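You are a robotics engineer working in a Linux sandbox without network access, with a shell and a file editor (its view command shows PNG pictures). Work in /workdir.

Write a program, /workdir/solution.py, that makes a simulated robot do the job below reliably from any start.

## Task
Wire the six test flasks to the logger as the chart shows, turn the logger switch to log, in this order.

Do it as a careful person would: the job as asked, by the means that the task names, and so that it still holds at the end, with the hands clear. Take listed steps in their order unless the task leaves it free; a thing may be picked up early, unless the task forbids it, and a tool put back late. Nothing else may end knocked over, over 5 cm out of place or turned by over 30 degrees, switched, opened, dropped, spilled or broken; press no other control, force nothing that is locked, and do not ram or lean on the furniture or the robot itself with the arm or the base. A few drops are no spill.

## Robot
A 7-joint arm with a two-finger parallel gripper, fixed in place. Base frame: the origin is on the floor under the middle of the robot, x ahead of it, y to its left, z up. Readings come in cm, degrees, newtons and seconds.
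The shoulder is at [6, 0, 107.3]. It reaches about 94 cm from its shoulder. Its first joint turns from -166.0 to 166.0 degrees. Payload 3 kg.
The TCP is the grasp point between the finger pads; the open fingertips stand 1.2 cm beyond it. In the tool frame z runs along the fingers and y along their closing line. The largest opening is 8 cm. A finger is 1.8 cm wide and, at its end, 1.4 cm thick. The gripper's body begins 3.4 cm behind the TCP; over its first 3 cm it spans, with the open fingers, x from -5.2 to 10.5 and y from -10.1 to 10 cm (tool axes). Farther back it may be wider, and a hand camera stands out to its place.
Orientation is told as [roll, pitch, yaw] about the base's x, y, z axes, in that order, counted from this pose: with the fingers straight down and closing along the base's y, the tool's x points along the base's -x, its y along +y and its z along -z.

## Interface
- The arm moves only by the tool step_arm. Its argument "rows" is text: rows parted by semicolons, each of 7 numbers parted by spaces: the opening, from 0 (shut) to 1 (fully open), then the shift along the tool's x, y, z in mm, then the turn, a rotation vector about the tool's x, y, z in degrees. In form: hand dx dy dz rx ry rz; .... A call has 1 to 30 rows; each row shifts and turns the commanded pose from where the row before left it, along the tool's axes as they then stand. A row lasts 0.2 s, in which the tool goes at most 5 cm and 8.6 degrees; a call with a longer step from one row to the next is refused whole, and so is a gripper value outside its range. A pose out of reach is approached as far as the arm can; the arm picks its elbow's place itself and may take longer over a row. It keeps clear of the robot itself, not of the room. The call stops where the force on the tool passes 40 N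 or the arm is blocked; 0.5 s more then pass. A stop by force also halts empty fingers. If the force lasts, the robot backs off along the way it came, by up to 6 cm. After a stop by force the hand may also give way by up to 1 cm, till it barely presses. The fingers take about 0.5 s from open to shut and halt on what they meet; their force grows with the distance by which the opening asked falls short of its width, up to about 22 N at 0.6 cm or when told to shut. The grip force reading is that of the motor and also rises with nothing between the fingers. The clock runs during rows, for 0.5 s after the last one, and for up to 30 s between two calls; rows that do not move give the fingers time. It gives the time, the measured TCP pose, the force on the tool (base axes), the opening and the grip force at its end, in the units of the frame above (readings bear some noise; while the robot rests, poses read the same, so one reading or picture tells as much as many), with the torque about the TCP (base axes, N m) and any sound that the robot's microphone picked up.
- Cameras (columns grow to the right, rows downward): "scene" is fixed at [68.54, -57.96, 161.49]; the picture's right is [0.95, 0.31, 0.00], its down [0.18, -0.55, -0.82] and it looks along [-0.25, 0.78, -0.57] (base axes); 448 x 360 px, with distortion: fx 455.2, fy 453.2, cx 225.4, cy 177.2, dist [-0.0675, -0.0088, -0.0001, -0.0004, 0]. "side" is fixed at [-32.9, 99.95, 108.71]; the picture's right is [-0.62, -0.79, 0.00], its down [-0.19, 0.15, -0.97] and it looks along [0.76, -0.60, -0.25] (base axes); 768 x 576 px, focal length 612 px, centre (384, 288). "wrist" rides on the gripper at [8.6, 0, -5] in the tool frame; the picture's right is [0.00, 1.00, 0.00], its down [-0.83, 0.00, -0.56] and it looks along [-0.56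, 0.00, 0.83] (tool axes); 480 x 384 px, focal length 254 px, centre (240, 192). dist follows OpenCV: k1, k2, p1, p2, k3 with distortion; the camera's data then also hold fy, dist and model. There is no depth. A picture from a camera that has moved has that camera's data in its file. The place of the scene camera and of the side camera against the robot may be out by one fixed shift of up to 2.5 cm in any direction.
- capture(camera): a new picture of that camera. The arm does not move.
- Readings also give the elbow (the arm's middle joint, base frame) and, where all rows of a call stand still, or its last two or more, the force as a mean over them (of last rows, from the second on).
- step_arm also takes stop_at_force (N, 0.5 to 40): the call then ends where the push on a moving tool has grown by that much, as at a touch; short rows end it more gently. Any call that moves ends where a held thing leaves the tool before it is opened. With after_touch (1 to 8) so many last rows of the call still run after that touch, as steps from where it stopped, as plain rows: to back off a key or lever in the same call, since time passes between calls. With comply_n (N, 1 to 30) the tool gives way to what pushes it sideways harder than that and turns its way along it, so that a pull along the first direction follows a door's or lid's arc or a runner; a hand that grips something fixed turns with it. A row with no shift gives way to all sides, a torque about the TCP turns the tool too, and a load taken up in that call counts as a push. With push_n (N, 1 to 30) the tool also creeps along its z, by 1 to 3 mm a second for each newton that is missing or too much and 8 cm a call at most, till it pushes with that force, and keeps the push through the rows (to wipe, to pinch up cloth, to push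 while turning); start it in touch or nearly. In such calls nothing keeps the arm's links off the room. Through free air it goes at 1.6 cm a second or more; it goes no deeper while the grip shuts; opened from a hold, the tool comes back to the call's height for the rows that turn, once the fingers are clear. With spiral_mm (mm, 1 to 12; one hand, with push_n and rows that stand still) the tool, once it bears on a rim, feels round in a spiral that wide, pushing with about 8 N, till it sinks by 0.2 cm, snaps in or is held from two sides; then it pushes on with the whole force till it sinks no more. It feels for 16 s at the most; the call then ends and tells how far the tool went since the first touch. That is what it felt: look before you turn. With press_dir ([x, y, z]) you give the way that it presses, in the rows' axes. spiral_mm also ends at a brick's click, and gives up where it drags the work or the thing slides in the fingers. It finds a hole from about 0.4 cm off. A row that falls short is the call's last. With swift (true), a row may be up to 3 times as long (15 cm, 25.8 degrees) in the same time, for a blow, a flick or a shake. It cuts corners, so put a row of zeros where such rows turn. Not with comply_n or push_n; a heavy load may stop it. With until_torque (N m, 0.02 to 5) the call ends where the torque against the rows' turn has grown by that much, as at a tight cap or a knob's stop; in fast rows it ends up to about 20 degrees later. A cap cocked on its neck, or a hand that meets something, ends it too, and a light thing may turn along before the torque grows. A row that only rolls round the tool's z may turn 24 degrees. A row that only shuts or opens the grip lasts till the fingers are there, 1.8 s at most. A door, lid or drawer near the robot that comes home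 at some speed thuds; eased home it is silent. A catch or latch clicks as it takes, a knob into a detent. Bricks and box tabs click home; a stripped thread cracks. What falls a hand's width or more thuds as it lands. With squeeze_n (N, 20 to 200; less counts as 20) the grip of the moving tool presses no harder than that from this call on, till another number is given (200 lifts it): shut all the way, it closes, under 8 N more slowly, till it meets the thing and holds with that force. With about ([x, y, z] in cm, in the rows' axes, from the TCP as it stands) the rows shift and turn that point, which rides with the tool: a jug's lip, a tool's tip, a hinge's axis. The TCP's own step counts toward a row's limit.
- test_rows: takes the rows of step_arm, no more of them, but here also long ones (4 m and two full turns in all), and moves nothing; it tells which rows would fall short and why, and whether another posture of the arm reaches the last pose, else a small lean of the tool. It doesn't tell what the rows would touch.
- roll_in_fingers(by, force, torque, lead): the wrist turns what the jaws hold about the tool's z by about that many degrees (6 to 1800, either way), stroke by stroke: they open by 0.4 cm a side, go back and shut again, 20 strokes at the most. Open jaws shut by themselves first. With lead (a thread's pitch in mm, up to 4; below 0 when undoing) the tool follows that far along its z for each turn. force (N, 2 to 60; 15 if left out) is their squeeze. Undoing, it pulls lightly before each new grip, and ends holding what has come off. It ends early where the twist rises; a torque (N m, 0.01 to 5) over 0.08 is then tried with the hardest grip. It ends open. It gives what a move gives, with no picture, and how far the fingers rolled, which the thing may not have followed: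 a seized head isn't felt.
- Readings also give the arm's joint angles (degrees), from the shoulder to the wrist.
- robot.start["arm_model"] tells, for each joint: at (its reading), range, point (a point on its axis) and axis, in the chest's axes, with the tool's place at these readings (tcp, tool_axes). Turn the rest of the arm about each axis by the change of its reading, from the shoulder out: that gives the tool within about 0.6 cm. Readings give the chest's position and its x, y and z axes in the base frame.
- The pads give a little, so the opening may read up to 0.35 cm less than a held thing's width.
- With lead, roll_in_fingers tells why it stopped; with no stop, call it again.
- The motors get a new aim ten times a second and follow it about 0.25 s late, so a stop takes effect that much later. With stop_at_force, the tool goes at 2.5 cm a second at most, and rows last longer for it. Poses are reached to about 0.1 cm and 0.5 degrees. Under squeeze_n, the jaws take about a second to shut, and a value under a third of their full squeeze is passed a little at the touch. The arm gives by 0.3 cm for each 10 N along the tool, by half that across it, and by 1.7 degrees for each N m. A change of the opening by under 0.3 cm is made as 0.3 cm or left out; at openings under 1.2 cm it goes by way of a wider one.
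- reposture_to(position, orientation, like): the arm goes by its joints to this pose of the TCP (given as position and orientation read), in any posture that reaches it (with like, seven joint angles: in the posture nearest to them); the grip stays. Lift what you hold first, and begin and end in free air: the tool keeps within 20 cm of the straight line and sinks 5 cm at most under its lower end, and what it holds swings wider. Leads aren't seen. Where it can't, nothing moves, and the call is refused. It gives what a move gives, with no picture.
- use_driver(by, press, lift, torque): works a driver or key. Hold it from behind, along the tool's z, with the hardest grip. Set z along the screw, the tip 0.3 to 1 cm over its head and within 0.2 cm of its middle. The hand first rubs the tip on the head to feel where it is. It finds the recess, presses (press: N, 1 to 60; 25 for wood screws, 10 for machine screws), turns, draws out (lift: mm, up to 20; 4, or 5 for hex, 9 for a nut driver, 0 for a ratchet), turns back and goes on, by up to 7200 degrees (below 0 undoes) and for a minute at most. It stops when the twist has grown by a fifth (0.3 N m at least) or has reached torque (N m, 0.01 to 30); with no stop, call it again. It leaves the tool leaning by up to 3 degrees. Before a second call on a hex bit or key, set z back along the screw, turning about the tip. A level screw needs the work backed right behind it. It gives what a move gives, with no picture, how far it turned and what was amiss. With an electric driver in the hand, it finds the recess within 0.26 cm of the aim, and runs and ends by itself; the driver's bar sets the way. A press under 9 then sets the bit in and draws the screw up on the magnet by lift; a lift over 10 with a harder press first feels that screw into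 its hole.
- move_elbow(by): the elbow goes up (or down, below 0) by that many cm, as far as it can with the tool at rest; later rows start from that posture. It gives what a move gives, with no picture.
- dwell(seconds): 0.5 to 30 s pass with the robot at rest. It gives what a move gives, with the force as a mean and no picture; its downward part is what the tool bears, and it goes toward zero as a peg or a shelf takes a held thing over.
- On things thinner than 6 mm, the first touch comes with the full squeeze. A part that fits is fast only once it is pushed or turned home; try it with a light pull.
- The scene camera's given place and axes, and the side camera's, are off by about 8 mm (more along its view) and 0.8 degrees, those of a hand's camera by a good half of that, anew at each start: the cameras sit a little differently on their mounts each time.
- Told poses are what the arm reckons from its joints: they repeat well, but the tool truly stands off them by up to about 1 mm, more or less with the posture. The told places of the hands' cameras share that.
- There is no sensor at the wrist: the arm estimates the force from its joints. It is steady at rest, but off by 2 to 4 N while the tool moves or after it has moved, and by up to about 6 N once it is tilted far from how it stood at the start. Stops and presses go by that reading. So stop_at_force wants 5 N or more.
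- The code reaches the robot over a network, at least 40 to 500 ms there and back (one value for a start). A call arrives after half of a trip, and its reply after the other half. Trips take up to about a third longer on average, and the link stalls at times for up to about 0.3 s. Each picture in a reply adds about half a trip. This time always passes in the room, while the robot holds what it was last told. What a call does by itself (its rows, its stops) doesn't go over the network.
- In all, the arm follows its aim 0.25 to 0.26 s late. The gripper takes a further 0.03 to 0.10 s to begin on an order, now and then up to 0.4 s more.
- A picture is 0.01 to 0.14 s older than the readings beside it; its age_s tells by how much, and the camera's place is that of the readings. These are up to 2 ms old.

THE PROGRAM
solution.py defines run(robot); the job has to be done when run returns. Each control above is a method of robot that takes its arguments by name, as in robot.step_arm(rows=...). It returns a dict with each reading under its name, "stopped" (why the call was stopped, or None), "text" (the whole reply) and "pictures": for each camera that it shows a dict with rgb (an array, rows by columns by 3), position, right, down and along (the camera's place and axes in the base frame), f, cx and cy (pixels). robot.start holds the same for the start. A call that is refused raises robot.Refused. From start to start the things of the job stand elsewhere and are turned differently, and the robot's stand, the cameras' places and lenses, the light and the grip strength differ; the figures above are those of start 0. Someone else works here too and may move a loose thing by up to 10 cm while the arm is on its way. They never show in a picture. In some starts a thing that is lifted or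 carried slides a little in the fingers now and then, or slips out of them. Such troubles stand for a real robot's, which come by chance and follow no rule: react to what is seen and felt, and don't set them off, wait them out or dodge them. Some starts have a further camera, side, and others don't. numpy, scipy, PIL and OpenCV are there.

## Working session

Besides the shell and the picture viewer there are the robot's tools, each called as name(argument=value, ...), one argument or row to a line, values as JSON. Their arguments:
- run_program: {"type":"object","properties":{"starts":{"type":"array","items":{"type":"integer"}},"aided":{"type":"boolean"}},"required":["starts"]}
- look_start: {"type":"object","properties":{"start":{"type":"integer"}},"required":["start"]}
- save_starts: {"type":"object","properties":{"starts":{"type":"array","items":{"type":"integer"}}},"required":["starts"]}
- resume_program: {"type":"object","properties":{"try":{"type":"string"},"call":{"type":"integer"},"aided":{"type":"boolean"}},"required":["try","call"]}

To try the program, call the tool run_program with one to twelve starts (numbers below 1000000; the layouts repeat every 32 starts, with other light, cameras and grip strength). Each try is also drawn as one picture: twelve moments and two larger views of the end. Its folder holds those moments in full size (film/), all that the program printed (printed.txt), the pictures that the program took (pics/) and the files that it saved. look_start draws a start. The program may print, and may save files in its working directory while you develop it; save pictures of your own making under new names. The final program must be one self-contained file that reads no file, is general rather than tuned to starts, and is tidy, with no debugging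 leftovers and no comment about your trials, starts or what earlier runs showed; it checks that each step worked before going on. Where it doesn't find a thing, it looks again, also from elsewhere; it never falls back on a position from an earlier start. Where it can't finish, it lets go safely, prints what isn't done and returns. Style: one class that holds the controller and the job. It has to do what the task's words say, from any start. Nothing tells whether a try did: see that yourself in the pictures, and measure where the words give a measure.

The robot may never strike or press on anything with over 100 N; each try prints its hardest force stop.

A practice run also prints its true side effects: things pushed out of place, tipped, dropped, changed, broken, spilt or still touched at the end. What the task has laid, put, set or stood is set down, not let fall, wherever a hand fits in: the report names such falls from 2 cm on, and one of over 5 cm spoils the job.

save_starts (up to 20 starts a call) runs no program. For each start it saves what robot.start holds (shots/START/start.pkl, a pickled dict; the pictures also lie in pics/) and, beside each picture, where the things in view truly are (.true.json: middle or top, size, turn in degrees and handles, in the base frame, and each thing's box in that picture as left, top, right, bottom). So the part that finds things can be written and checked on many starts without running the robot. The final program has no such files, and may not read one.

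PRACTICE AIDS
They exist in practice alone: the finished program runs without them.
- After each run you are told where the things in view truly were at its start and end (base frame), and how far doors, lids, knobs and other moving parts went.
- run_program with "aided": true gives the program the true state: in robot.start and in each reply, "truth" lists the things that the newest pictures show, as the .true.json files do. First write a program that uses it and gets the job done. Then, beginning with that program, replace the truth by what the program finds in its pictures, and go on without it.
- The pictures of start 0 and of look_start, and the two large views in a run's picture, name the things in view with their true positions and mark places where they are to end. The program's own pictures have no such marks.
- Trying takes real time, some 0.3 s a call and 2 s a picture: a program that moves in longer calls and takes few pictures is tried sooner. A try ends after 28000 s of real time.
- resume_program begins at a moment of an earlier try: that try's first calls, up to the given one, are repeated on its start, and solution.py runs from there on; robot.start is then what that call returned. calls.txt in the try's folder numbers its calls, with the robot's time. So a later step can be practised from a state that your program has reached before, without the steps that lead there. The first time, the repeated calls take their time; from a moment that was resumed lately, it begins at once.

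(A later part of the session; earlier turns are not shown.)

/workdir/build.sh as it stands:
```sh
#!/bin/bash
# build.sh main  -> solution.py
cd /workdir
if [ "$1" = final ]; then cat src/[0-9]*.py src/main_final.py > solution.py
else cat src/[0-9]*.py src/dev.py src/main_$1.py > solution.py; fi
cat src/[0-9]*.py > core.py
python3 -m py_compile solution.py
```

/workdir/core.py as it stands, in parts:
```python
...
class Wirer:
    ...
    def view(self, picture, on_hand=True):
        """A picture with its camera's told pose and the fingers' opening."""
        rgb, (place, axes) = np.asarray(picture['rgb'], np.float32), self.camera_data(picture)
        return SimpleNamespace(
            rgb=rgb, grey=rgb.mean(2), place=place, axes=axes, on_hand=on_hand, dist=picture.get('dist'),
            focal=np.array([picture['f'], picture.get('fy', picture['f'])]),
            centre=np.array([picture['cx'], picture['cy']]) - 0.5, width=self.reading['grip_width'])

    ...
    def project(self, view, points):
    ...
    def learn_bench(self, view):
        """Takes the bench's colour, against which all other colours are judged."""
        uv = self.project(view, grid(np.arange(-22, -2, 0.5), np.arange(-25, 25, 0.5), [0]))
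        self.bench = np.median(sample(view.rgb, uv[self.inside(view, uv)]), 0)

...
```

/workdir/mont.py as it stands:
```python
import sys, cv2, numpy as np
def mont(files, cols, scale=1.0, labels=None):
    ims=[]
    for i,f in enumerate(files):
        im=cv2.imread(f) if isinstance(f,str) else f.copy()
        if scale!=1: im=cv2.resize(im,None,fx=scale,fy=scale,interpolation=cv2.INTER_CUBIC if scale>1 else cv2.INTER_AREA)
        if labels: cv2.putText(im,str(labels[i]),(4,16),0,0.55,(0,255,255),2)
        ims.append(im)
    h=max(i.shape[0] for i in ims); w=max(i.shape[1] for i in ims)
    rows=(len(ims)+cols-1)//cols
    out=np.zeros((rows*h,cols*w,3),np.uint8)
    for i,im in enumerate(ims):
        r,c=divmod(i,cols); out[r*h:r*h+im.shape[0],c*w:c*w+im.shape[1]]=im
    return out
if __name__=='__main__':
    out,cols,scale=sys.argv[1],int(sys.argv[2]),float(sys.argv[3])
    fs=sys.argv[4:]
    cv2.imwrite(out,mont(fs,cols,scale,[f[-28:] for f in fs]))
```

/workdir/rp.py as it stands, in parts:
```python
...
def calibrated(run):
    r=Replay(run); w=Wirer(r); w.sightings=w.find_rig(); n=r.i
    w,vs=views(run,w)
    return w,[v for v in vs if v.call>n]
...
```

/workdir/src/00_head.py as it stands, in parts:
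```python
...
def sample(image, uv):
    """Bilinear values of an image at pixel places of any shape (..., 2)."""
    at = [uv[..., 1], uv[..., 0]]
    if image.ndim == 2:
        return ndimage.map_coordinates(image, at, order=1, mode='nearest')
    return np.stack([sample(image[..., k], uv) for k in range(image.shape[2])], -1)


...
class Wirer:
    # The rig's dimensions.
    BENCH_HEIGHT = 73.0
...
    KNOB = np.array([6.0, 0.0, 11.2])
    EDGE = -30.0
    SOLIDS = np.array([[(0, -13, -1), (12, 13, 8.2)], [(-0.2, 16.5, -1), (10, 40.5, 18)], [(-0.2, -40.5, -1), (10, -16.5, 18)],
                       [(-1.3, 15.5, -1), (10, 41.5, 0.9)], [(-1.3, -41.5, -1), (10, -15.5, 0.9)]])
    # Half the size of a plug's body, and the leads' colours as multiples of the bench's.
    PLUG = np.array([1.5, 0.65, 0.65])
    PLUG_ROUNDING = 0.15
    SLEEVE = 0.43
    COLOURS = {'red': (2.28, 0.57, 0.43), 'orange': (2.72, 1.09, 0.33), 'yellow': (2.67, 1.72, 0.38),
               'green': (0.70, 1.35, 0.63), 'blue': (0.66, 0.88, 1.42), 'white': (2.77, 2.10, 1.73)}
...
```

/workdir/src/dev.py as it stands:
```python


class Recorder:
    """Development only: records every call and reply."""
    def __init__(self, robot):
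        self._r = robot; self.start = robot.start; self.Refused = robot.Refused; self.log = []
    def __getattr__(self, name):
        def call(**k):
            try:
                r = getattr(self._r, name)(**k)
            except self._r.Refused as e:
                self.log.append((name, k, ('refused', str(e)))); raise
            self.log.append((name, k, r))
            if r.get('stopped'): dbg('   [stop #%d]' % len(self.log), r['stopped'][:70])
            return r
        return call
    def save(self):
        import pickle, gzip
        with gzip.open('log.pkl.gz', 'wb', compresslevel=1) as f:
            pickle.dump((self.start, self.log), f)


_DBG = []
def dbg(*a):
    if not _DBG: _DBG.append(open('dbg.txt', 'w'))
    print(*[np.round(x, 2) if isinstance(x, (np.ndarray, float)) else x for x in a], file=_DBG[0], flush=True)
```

View /workdir/v/a.png

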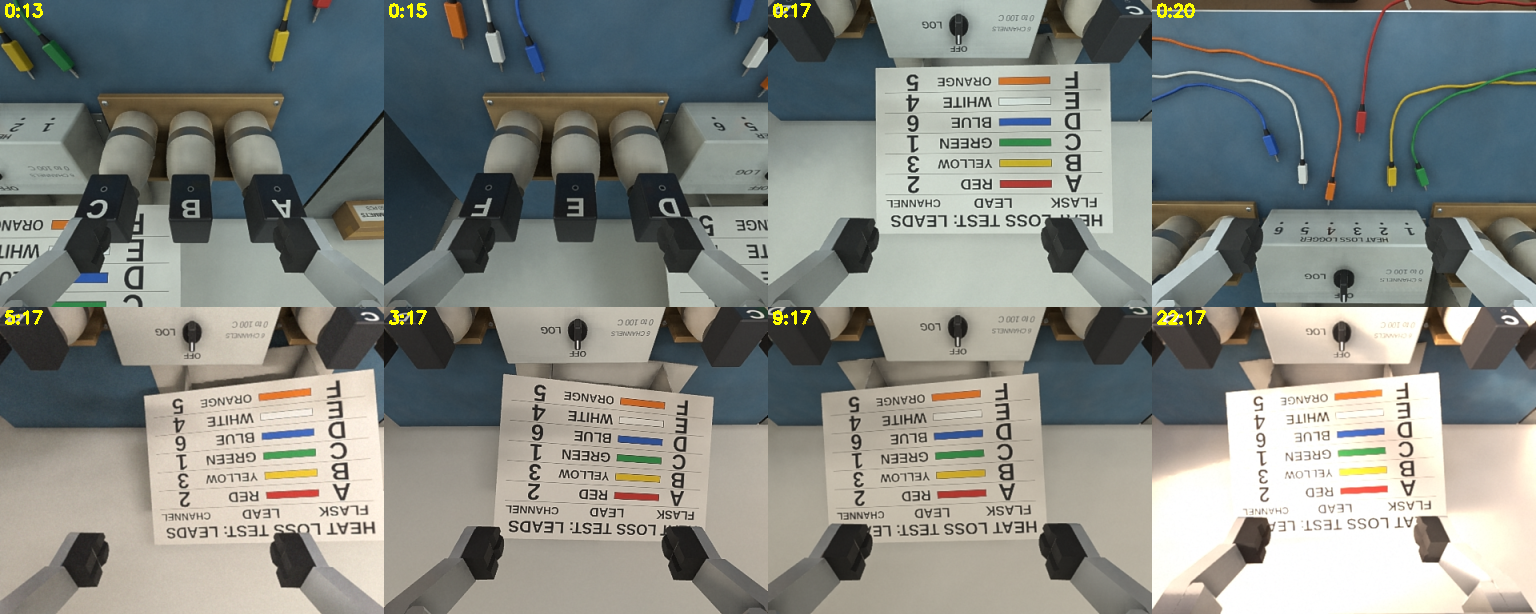

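```bash
cd /workdir && cat > src/35_chart.py <<'E'

    # ---------------------------------------------------------------- reading the chart

    @staticmethod
    def glyph(patch):
        """The largest dark mark that lies whole in a patch, cut out and brought to one size."""
        dark = (np.percentile(patch, 75) - patch) / (np.percentile(patch, 75) - patch.min() + 1e-6)
        labels, _ = ndimage.label(dark > 0.55)
        sizes = np.bincount(labels.ravel())
        sizes[np.r_[0, labels[0], labels[-1], labels[:, 0], labels[:, -1]]] = 0
        if sizes.max() < 30:
            return np.zeros(300)
        box = ndimage.find_objects(labels)[sizes.argmax() - 1]
        mark = cv2.GaussianBlur(cv2.resize(np.clip(dark[box], 0, 1), (15, 20), interpolation=cv2.INTER_AREA), (0, 0), 0.8)
        return (mark - mark.mean()).ravel() / (mark.std() * 300 ** 0.5 + 1e-9)

    def label(self, view, socket, light):
        """The glyph that is printed above a socket."""
        ups, sides = np.mgrid[3.2:0.4:-0.05, 1.6:-1.6:-0.05]
        patch = sample(view.grey, self.project(view, socket + np.dstack([0 * ups, sides, ups])))
        return self.glyph(-patch if light else patch)

    def swatches(self, view):
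        """The chart's coloured bars by name: each one's middle and its length along the row, in pixels."""
        rgb = cv2.GaussianBlur(view.rgb, (0, 0), 0.7)
        vivid = (1 - rgb.min(2) / (rgb.max(2) + 1) > 0.42) & (rgb.max(2) > 0.6 * self.bench.mean())
        labels, count = ndimage.label(ndimage.binary_opening(vivid, np.ones((3, 3))))
        bars = []
        for k in 1 + np.flatnonzero(np.bincount(labels.ravel())[1:] > 150):
            pixels = np.argwhere(labels == k)[:, ::-1]
            spreads, ways = np.linalg.eigh(np.cov(pixels.T))
            width, length = np.sqrt(12 * spreads)
            if 4 < length / width < 10 and len(pixels) > 0.88 * width * length and abs(ways[0, 1]) > 0.9:
                bars.append((pixels.mean(0), -length * ways[:, 1] * np.sign(ways[0, 1]), np.median(rgb[labels == k], 0)))
        names = [name for name in self.COLOURS if name != 'white']
        if len(bars) < len(names):
            return {}
        seen = np.array([(colour + 2) / (self.bench + 2) for _, _, colour in bars])
        known = np.array([self.COLOURS[name] for name in names])
        likeness = (known / np.linalg.norm(known, axis=1)[:, None]) @ (seen / np.linalg.norm(seen, axis=1)[:, None]).T
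        return {names[i]: bars[k][:2] for i, k in zip(*linear_sum_assignment(-likeness))}

    def match_rows(self, view, letters, digits):
        """Reads the chart in one picture. Gives each colour's flask and channel, or None if unsure."""
        bars = self.swatches(view)
        if not bars:
            return None
        middles = np.array(sorted((middle for middle, _ in bars.values()), key=lambda middle: middle[1]))
        gaps = np.linalg.norm(np.diff(middles, axis=0), axis=1)
        up, widest = np.median(np.diff(middles, axis=0), 0), gaps.argmax()
        blanks = [middles[0] - up, middles[-1] + up] if gaps.max() < 1.5 * gaps.min() else [middles[widest:widest + 2].mean(0)]
        ups, sides = np.mgrid[0.75:-0.75:-0.025, -0.4:0.4:0.01]
        for blank in blanks:
            rows = {**bars, 'white': (blank, np.mean([way for _, way in bars.values()], 0))}
            orders = []
            for labels, column in ((letters, self.CHART_COLUMNS[0]), (digits, self.CHART_COLUMNS[1])):
                marks = [self.glyph(sample(view.grey, middle + (column + sides[..., None]) * way + ups[..., None] * up))
                         for middle, way in rows.values()]
                likeness = np.array(marks) @ np.array(labels).T
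                order = linear_sum_assignment(-likeness)[1]
                print(likeness[range(6), order].round(2), (likeness[range(6), order] - np.sort(likeness * (1 - np.eye(6)[order]), 1)[:, -1]).round(2))
                if np.sum((likeness.argmax(1) == order) & (likeness.max(1) > 0.6)) >= 5:
                    orders.append(order)
            if len(orders) == 2:
                return {name: (flask, channel) for name, flask, channel in zip(rows, *orders)}
        return None
E
sed -i 's/^    EDGE = -30.0/    EDGE = -30.0\n    CHART_COLUMNS = (-0.92, 2.16)/' src/00_head.py; ./build.sh survey
cat > t11.py <<'E'
from rp import *
ims=[]
for s in (0,3,4,5,9,22):
    w,vs=calibrated(f'009_start{s}'); w.learn_bench(vs[3])
    P=[]
    og=w.glyph
    def g(p):
        r=og(p); P.append(np.hstack([cv2.resize(cv2.normalize(p,None,0,255,cv2.NORM_MINMAX).astype(np.uint8),(40,40))])); return r
    w.glyph=g
    L=[w.label(vs[k//3],f,True) for k,f in enumerate(w.FLASKS)]
    Dg=[w.label(w.sightings[1][0],c,False) for c in w.CHANNELS]
    print(s,w.match_rows(vs[2],L,Dg))
    ims.append(np.hstack((P+[P[0]*0]*24)[:24]))
cv2.imwrite('v/a.png',cv2.resize(np.vstack(ims),None,fx=1.4,fy=1.4))
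E
python3 t11.py | sed 's/np.int64//g'
```

```text
[0.97 0.96 0.97 0.97 0.94 0.95] [0.97 0.45 0.36 0.4  0.25 0.28]
[0.95 0.98 0.95 0.99 0.98 0.99] [0.36 0.25 0.39 0.67 0.28 0.94]
0 {'red': ((0), (1)), 'orange': ((5), (4)), 'yellow': ((1), (2)), 'green': ((2), (0)), 'blue': ((3), (5)), 'white': ((4), (3))}
[0.99 0.99 0.97 0.99 0.98 0.97] [0.99 0.35 0.3  0.36 0.32 0.33]
[0.97 0.96 0.97 0.   0.97 0.99] [0.47 0.24 0.42 0.   0.31 0.94]
3 {'red': ((0), (1)), 'orange': ((5), (4)), 'yellow': ((1), (2)), 'green': ((2), (0)), 'blue': ((3), (5)), 'white': ((4), (3))}
[0.98 0.97 0.93 0.96 0.98 0.98] [0.95 0.36 0.3  0.39 0.37 0.34]
[1.   0.99 0.97 0.99 0.97 0.99] [0.52 0.28 0.43 0.68 0.24 0.93]
4 {'red': ((0), (1)), 'orange': ((5), (4)), 'yellow': ((1), (2)), 'green': ((2), (0)), 'blue': ((3), (5)), 'white': ((4), (3))}
5 None
[0.97 0.95 0.88 0.86 0.96 0.93] [0.97 0.4  0.28 0.31 0.3  0.28]
[0.95 0.98 0.96 0.99 0.98 0.97] [0.39 0.3  0.41 0.68 0.27 0.9 ]
9 {'red': ((0), (1)), 'orange': ((5), (4)), 'yellow': ((1), (2)), 'green': ((2), (0)), 'blue': ((3), (5)), 'white': ((4), (3))}
[0.33 0.9  0.   0.84 0.46 0.  ] [-0.51  0.33  0.    0.26 -0.1   0.  ]
[0.52 0.9  0.   0.97 0.96 0.  ] [-0.41  0.3   0.    0.53  0.32  0.  ]
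22 None
```

View /workdir/v/a.png

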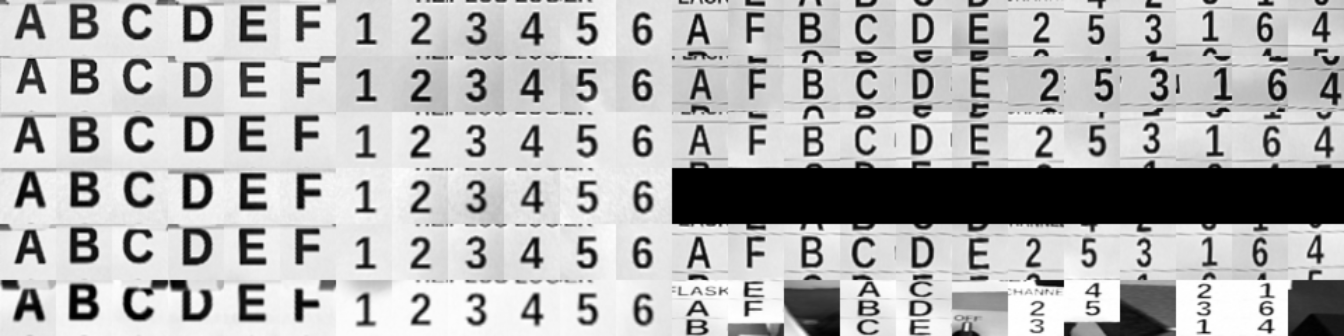

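```bash
cd /workdir && python3 - <<'E'
p='/workdir/src/35_chart.py'; s=open(p).read()
a=s.index("        rgb = cv2.GaussianBlur(view.rgb, (0, 0), 0.7)"); b=s.index("    def match_rows")
s=s[:a]+'''        rgb = cv2.GaussianBlur(view.rgb, (0, 0), 0.7)
        ink = rgb / (cv2.morphologyEx(rgb, cv2.MORPH_CLOSE, np.ones((25, 5))) + 1)
        labels, _ = ndimage.label(ndimage.binary_opening(np.ptp(ink, axis=2) > 0.2, np.ones((5, 5))))
        bars = []
        for k in 1 + np.flatnonzero(np.bincount(labels.ravel())[1:] > 250):
            pixels = np.argwhere(labels == k)[:, ::-1]
            spreads, ways = np.linalg.eigh(np.cov(pixels.T))
            width, length = np.sqrt(12 * spreads)
            if 4 < length / width < 10 and len(pixels) > 0.9 * width * length and abs(ways[0, 1]) > 0.9:
                bars.append((pixels.mean(0), -length * ways[:, 1] * np.sign(ways[0, 1]), np.median(ink[labels == k], 0)))
        names = [name for name in self.COLOURS if name != 'white']
        if len(bars) < len(names):
            return {}
        seen = np.array([colour for _, _, colour in bars])
        known = np.array([self.COLOURS[name] for name in names]) / self.COLOURS['white']
        likeness = (known / np.linalg.norm(known, axis=1)[:, None]) @ (seen / np.linalg.norm(seen, axis=1)[:, None]).T
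        print(len(bars), likeness.max(1).round(3), (likeness.max(1)-np.sort(likeness,1)[:,-2]).round(3), np.ptp(seen,axis=1).round(2))
        return {names[i]: bars[k][:2] for i, k in zip(*linear_sum_assignment(-likeness))}

'''+s[b:]
s=s.replace("-0.4:0.4:0.01]","-0.5:0.5:0.01]")
open(p,'w').write(s)
E
./build.sh survey; python3 t11.py | sed 's/np.int64//g' | cut -c1-130
```

```text
5 [0.998 0.997 0.998 1.    0.999] [0.019 0.016 0.016 0.129 0.145] [0.7  0.56 0.39 0.68 0.52]
[0.95 0.96 0.96 0.96 0.92 0.93] [0.93 0.45 0.36 0.37 0.22 0.24]
[0.99 0.99 0.97 1.   0.98 0.98] [0.4  0.25 0.41 0.7  0.26 0.93]
0 {'red': ((0), (1)), 'orange': ((5), (4)), 'yellow': ((1), (2)), 'green': ((2), (0)), 'blue': ((3), (5)), 'white': ((4), (3))}
5 [0.999 0.997 0.998 1.    0.999] [0.018 0.016 0.016 0.127 0.151] [0.69 0.53 0.38 0.67 0.52]
[0.98 0.99 0.95 0.99 0.95 0.98] [0.98 0.33 0.3  0.44 0.3  0.34]
[0.99 0.96 0.99 0.98 0.95 0.99] [0.44 0.3  0.46 0.68 0.33 0.96]
3 {'red': ((0), (1)), 'orange': ((5), (4)), 'yellow': ((1), (2)), 'green': ((2), (0)), 'blue': ((3), (5)), 'white': ((4), (3))}
5 [1.    0.997 0.998 1.    0.999] [0.02  0.015 0.016 0.126 0.15 ] [0.68 0.53 0.37 0.66 0.54]
[0.95 0.98 0.9  0.94 0.97 0.97] [0.95 0.38 0.24 0.39 0.34 0.32]
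[0.97 0.97 0.94 0.98 0.97 0.99] [0.45 0.28 0.38 0.66 0.3  0.93]
4 {'red': ((0), (1)), 'orange': ((5), (4)), 'yellow': ((1), (2)), 'green': ((2), (0)), 'blue': ((3), (5)), 'white': ((4), (3))}
5 [0.998 0.995 0.997 0.999 0.997] [0.021 0.014 0.013 0.12  0.141] [0.67 0.51 0.37 0.64 0.53]
[0.97 0.96 0.94 0.96 0.96 0.93] [0.95 0.38 0.31 0.41 0.32 0.29]
[0.98 0.97 0.96 0.99 0.98 0.99] [0.51 0.24 0.38 0.7  0.34 0.92]
5 {'red': ((0), (1)), 'orange': ((5), (4)), 'yellow': ((1), (2)), 'green': ((2), (0)), 'blue': ((3), (5)), 'white': ((4), (3))}
5 [0.999 0.996 0.998 1.    0.999] [0.021 0.015 0.014 0.127 0.146] [0.69 0.54 0.38 0.67 0.53]
[0.96 0.97 0.88 0.87 0.96 0.93] [0.96 0.43 0.29 0.3  0.29 0.26]
[0.96 0.96 0.96 0.99 0.97 0.98] [0.36 0.27 0.43 0.67 0.27 0.91]
9 {'red': ((0), (1)), 'orange': ((5), (4)), 'yellow': ((1), (2)), 'green': ((2), (0)), 'blue': ((3), (5)), 'white': ((4), (3))}
5 [0.998 0.994 0.994 0.996 0.996] [0.021 0.008 0.011 0.099 0.153] [0.67 0.5  0.34 0.61 0.64]
[0.84 0.58 0.84 0.79 0.   0.91] [ 0.84  0.02  0.29  0.25 -0.58  0.33]
[0.92 0.93 0.31 0.96 0.93 0.96] [0.37 0.25 0.1  0.76 0.29 0.92]
22 None
```

```bash
cd /workdir && sed -i 's/dark > 0.55/dark > 0.4/' src/35_chart.py && sed -i '/print(len(bars)/d' src/35_chart.py && ./build.sh survey; python3 t11.py | sed 's/np.int64//g' | cut -c1-130 | grep -v red
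```

```text
[0.98 0.98 0.96 0.95 0.93 0.98] [0.98 0.45 0.35 0.38 0.27 0.34]
[0.98 0.99 0.97 0.98 0.98 0.99] [0.39 0.36 0.42 0.63 0.35 0.82]
[0.98 0.   0.95 0.99 0.98 0.97] [ 0.98 -0.61  0.28  0.38  0.35  0.3 ]
[0.98 0.96 0.98 0.94 0.95 0.99] [0.41 0.29 0.43 0.57 0.26 0.87]
[0.97 0.98 0.96 0.96 0.97 0.97] [0.92 0.36 0.33 0.4  0.34 0.35]
[0.99 0.96 0.98 0.99 0.97 0.98] [0.4  0.26 0.4  0.62 0.33 0.85]
[0.97 0.97 0.92 0.97 0.95 0.97] [0.97 0.43 0.32 0.41 0.32 0.31]
[0.96 0.97 0.96 0.99 0.98 0.98] [0.46 0.24 0.44 0.65 0.31 0.88]
[0.95 0.98 0.94 0.91 0.94 0.97] [0.92 0.41 0.35 0.38 0.27 0.35]
[0.99 0.95 0.93 0.98 0.97 0.98] [0.44 0.18 0.36 0.64 0.37 0.83]
[0.88 0.54 0.92 0.   0.   0.94] [ 0.88 -0.04  0.34 -0.52 -0.57  0.39]
[0.96 0.97 0.94 0.98 0.96 0.97] [0.6  0.31 0.46 0.71 0.3  0.86]
22 None
```

View /workdir/v/a.png

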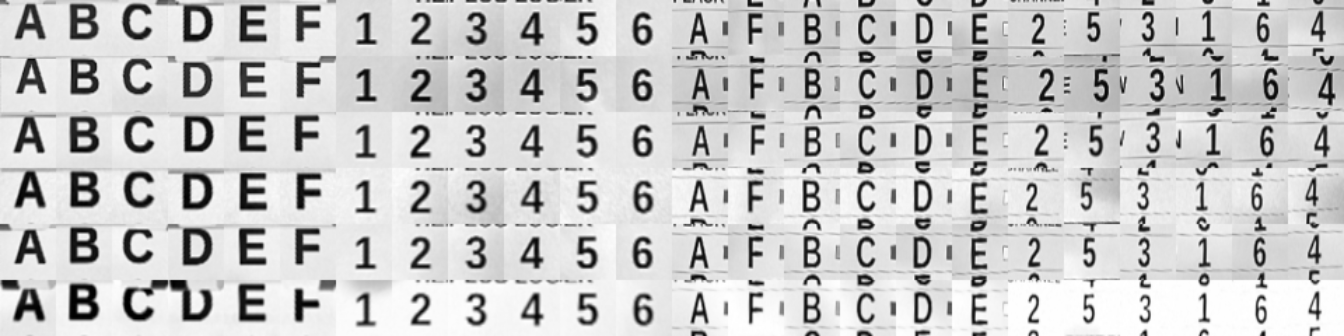

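```bash
cd /workdir && ls . src runs && cat build.sh && cat src/00_head.py src/10_motion.py src/20_camera.py
```

```text
.:
D.pkl
__pycache__
ba0.pkl
ba0.py
build.sh
coarse0.py
core.py
fix0.pkl
lib0.py
mont.py
pics
rp.py
runs
shots
show.py
solution.py
src
start0
t1.py
t10.py
t11.py
t2.py
t3.py
t4.py
t5.py
t6.py
t7.py
t8.py
t9.py
v

runs:
003_start1
004_start1
005_start0
005_start12
005_start13
005_start16
005_start18
005_start2
005_start22
005_start23
005_start29
005_start30
005_start6
005_start9
006_start7
007_start7
008_start0
008_start7
009_start0
009_start22
009_start3
009_start4
009_start5
009_start9

src:
00_head.py
10_motion.py
20_camera.py
30_rig.py
35_chart.py
40_plugs.py
45_held.py
dev.py
main_first.py
main_probe.py
main_survey.py
#!/bin/bash
# build.sh main  -> solution.py
cd /workdir
if [ "$1" = final ]; then cat src/[0-9]*.py src/main_final.py > solution.py
else cat src/[0-9]*.py src/dev.py src/main_$1.py > solution.py; fi
cat src/[0-9]*.py > core.py
python3 -m py_compile solution.py
"""Wire six test flasks to a logger as the chart shows, then turn the logger's switch to LOG.

Lengths are in cm and angles in degrees. Nearly everything is worked out in the rig frame: its
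origin is on the bench under the middle of the logger's front, x points into the logger, y to
the left and z up.
"""
from types import SimpleNamespace

import cv2
import numpy as np
from scipy import ndimage
from scipy.optimize import least_squares, linear_sum_assignment
from scipy.spatial import cKDTree
from scipy.spatial.transform import Rotation


def turn(axis, angle):
    return Rotation.from_euler(axis, angle, degrees=True).as_matrix()


def grid(xs, ys, zs):
    return np.array([(x, y, z) for x in xs for y in ys for z in zs], float)


def ramp(value, low, high):
    return np.clip((value - low) / (high - low), 0, 1)


def wrap(angle):
    return (angle + 180) % 360 - 180


def sample(image, uv):
    """Bilinear values of an image at pixel places of any shape (..., 2)."""
    at = [uv[..., 1], uv[..., 0]]
    if image.ndim == 2:
        return ndimage.map_coordinates(image, at, order=1, mode='nearest')
    return np.stack([sample(image[..., k], uv) for k in range(image.shape[2])], -1)


class Stuck(Exception):
    """The job cannot be carried on."""


class Wirer:
    # The rig's dimensions.
    BENCH_HEIGHT = 73.0
    CHANNELS = grid([0], [10, 6, 2, -2, -6, -10], [4.0])
    FLASKS = grid([-0.05], [37, 28.5, 20, -20, -28.5, -37], [15.0])
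    KNOB = np.array([6.0, 0.0, 11.2])
    EDGE = -30.0
    CHART_COLUMNS = (-0.92, 2.16)
    SOLIDS = np.array([[(0, -13, -1), (12, 13, 8.2)], [(-0.2, 16.5, -1), (10, 40.5, 18)], [(-0.2, -40.5, -1), (10, -16.5, 18)],
                       [(-1.3, 15.5, -1), (10, 41.5, 0.9)], [(-1.3, -41.5, -1), (10, -15.5, 0.9)]])
    # Half the size of a plug's body, and the leads' colours as multiples of the bench's.
    PLUG = np.array([1.5, 0.65, 0.65])
    PLUG_ROUNDING = 0.15
    SLEEVE = 0.43
    COLOURS = {'red': (2.28, 0.57, 0.43), 'orange': (2.72, 1.09, 0.33), 'yellow': (2.67, 1.72, 0.38),
               'green': (0.70, 1.35, 0.63), 'blue': (0.66, 0.88, 1.42), 'white': (2.77, 2.10, 1.73)}
    BLACK = (0.46, 0.36, 0.31)
    # The robot's dimensions.
    SHOULDER = np.array([6.0, 0.0, 107.3])
    FINGERS_DOWN = np.diag([-1.0, 1.0, -1.0])
    HAND = np.r_[grid([-1.7, 1.7], [-10.1, -7.5, 7.5, 10.1], [-4, -9]), grid([-2.8, 2.8], [-5, 5], [-4.5, -9]),
                 grid([-5.2], [-1.7, 1.7], [-4.3, -9]), grid([10.5], [-2, 2], [-5.5, -8]),
                 grid([-0.9, 0.9], [-2.6, 0, 2.6], [1.3])]
    GRIP_Z = 1.85
    REACH = 69.0

    def __init__(self, robot):
        self.robot = robot
        self.reading = robot.start
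        self.origin, self.axes = np.zeros(3), np.eye(3)
        self.aim = self.measured()
        self.opening = robot.start['grip_width']
        self.mount = np.zeros(6)
        place, axes = self.camera_data(robot.start['pictures']['wrist'])
        self.tool_in_camera = (self.aim[0] - place) @ axes, axes.T @ self.aim[1]

    # ---------------------------------------------------------------- motion

    def measured(self):
        """The TCP's place and axes in the base frame."""
        axes = Rotation.from_euler('xyz', self.reading['orientation'], degrees=True).as_matrix()
        return np.array(self.reading['position'], float), axes @ self.FINGERS_DOWN

    def tool(self):
        """The TCP's place and axes in the rig frame."""
        place, axes = self.measured()
        return (place - self.origin) @ self.axes, self.axes.T @ axes

    def hand(self, yaw=0.0, tilt=0.0, roll=0.0):
        """Tool axes in the rig frame; tilt swings the fingertips ahead, roll to the left."""
        return turn('z', yaw) @ turn('x', roll) @ turn('y', -tilt) @ self.FINGERS_DOWN

    def stretch(self, place, axes):
        """The least distance from shoulder to wrist that a tool pose needs."""
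        flange = self.origin + self.axes @ (place - 20.7 * axes[:, 2]) - self.SHOULDER
        along = flange @ self.axes @ axes[:, 2]
        return np.hypot(np.sqrt(max(flange @ flange - along ** 2, 0)) - 8.8, along)

    def headroom(self, place, axes):
        """How far the hand stays from the logger and the flask racks in a tool pose."""
        points = (place + self.HAND @ axes.T)[:, None]
        return np.maximum(self.SOLIDS[:, 0] - points, points - self.SOLIDS[:, 1]).max(2).min()

    def send(self, rows, **options):
        """Runs rows of (shift in cm, turn), both in tool axes. Tells whether they all ran."""
        for first in range(0, len(rows), 30):
            part = rows[first:first + 30]
            text = '; '.join(' '.join(f'{v:.4f}' for v in (min(self.opening / 8, 1), *shift * 10, *rotation))
                             for shift, rotation in part)
            self.reading = self.robot.step_arm(rows=text, **options)
            place, axes = self.aim
            for shift, rotation in part:
                place = place + axes @ shift
                axes = axes @ Rotation.from_rotvec(rotation, degrees=True).as_matrix()
            self.aim = place, axes
            if self.reading['stopped']:
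                self.aim = self.measured()
                return False
        return True

    def move(self, *poses, step=4.0, swing=7.0, settle=False, **options):
        """Goes in straight lines through tool poses (place, axes) of the rig frame. With settle,
        the arm comes to full rest, and later moves count from where it then stands."""
        rows, (place, axes) = [], self.aim
        for goal, goal_axes in poses:
            goal, goal_axes = self.origin + self.axes @ np.asarray(goal, float), self.axes @ goal_axes
            rotation = Rotation.from_matrix(axes.T @ goal_axes).as_rotvec(degrees=True)
            count = int(max(np.linalg.norm(goal - place) / step, np.linalg.norm(rotation) / swing)) + 1
            for k in range(count):
                now = axes @ Rotation.from_rotvec(rotation * k / count, degrees=True).as_matrix()
                rows.append((now.T @ (goal - place) / count, rotation / count))
            place, axes = goal, goal_axes
        arrived = self.send(rows + [(np.zeros(3), np.zeros(3))] * 2 * settle, **options)
        if settle:
            self.aim = self.measured()
        return arrived

    def shift(self, by, **options):
        """Shifts the commanded pose by a vector of the rig frame."""
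        place, axes = self.aim
        return self.move(((place - self.origin) @ self.axes + by, self.axes.T @ axes), **options)

    def grip(self, opening):
        """Opens or shuts the fingers and tells how far apart they ended."""
        self.opening = opening
        self.send([(np.zeros(3), np.zeros(3))])
        return self.reading['grip_width']

    # ---------------------------------------------------------------- cameras

    @staticmethod
    def camera_data(picture):
        left, _, right = np.linalg.svd(np.array([picture[k] for k in ('right', 'down', 'along')], float).T)
        return np.array(picture['position'], float), left @ right

    def view(self, picture, on_hand=True):
        """A picture with its camera's told pose and the fingers' opening."""
        rgb, (place, axes) = np.asarray(picture['rgb'], np.float32), self.camera_data(picture)
        return SimpleNamespace(
            rgb=rgb, grey=rgb.mean(2), place=place, axes=axes, on_hand=on_hand, dist=picture.get('dist'),
            focal=np.array([picture['f'], picture.get('fy', picture['f'])]),
            centre=np.array([picture['cx'], picture['cy']]) - 0.5, width=self.reading['grip_width'])

    def look(self, camera='wrist'):
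        return self.view(self.robot.capture(camera=camera)['pictures'][camera], camera == 'wrist')

    def camera(self, view):
        """The camera's place and axes in the rig frame, with its mounting error taken out."""
        place, axes = view.place, view.axes
        if view.on_hand:
            place = place + axes @ self.mount[:3]
            axes = axes @ Rotation.from_rotvec(self.mount[3:], degrees=True).as_matrix()
        return (place - self.origin) @ self.axes, self.axes.T @ axes

    def tool_of(self, view):
        """The tool's pose in the rig frame when a picture was taken."""
        place, axes = self.tool_in_camera
        return (view.place + view.axes @ place - self.origin) @ self.axes, self.axes.T @ view.axes @ axes

    def project(self, view, points):
        place, axes = self.camera(view)
        local = (points - place) @ axes
        flat = local[..., :2] / np.maximum(local[..., 2:], 0.5)
        if view.dist is not None:
            r2 = np.minimum((flat ** 2).sum(-1, keepdims=True), 1)
            flat = flat * (1 + view.dist[0] * r2 + view.dist[1] * r2 ** 2)
        return flat * view.focal + view.centre

    def pixels_per_cm(self, view, point):
        place, axes = self.camera(view)
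        return view.focal[0] / max((point - place) @ axes[:, 2], 1)

    def on_plane(self, view, uv, axis, value):
        """Where the wrist camera's rays meet the plane on which one rig coordinate has a value."""
        place, axes = self.camera(view)
        flat = (np.asarray(uv, float) - view.centre) / view.focal
        rays = np.concatenate([flat, np.ones_like(flat[..., :1])], -1) @ axes.T
        return place + rays * ((value - place[axis]) / rays[..., axis])[..., None]

    @staticmethod
    def inside(view, uv, margin=0):
        size = np.array(view.grey.shape[::-1])
        return np.all((uv >= margin) & (uv <= size - 1 - margin), -1)
```

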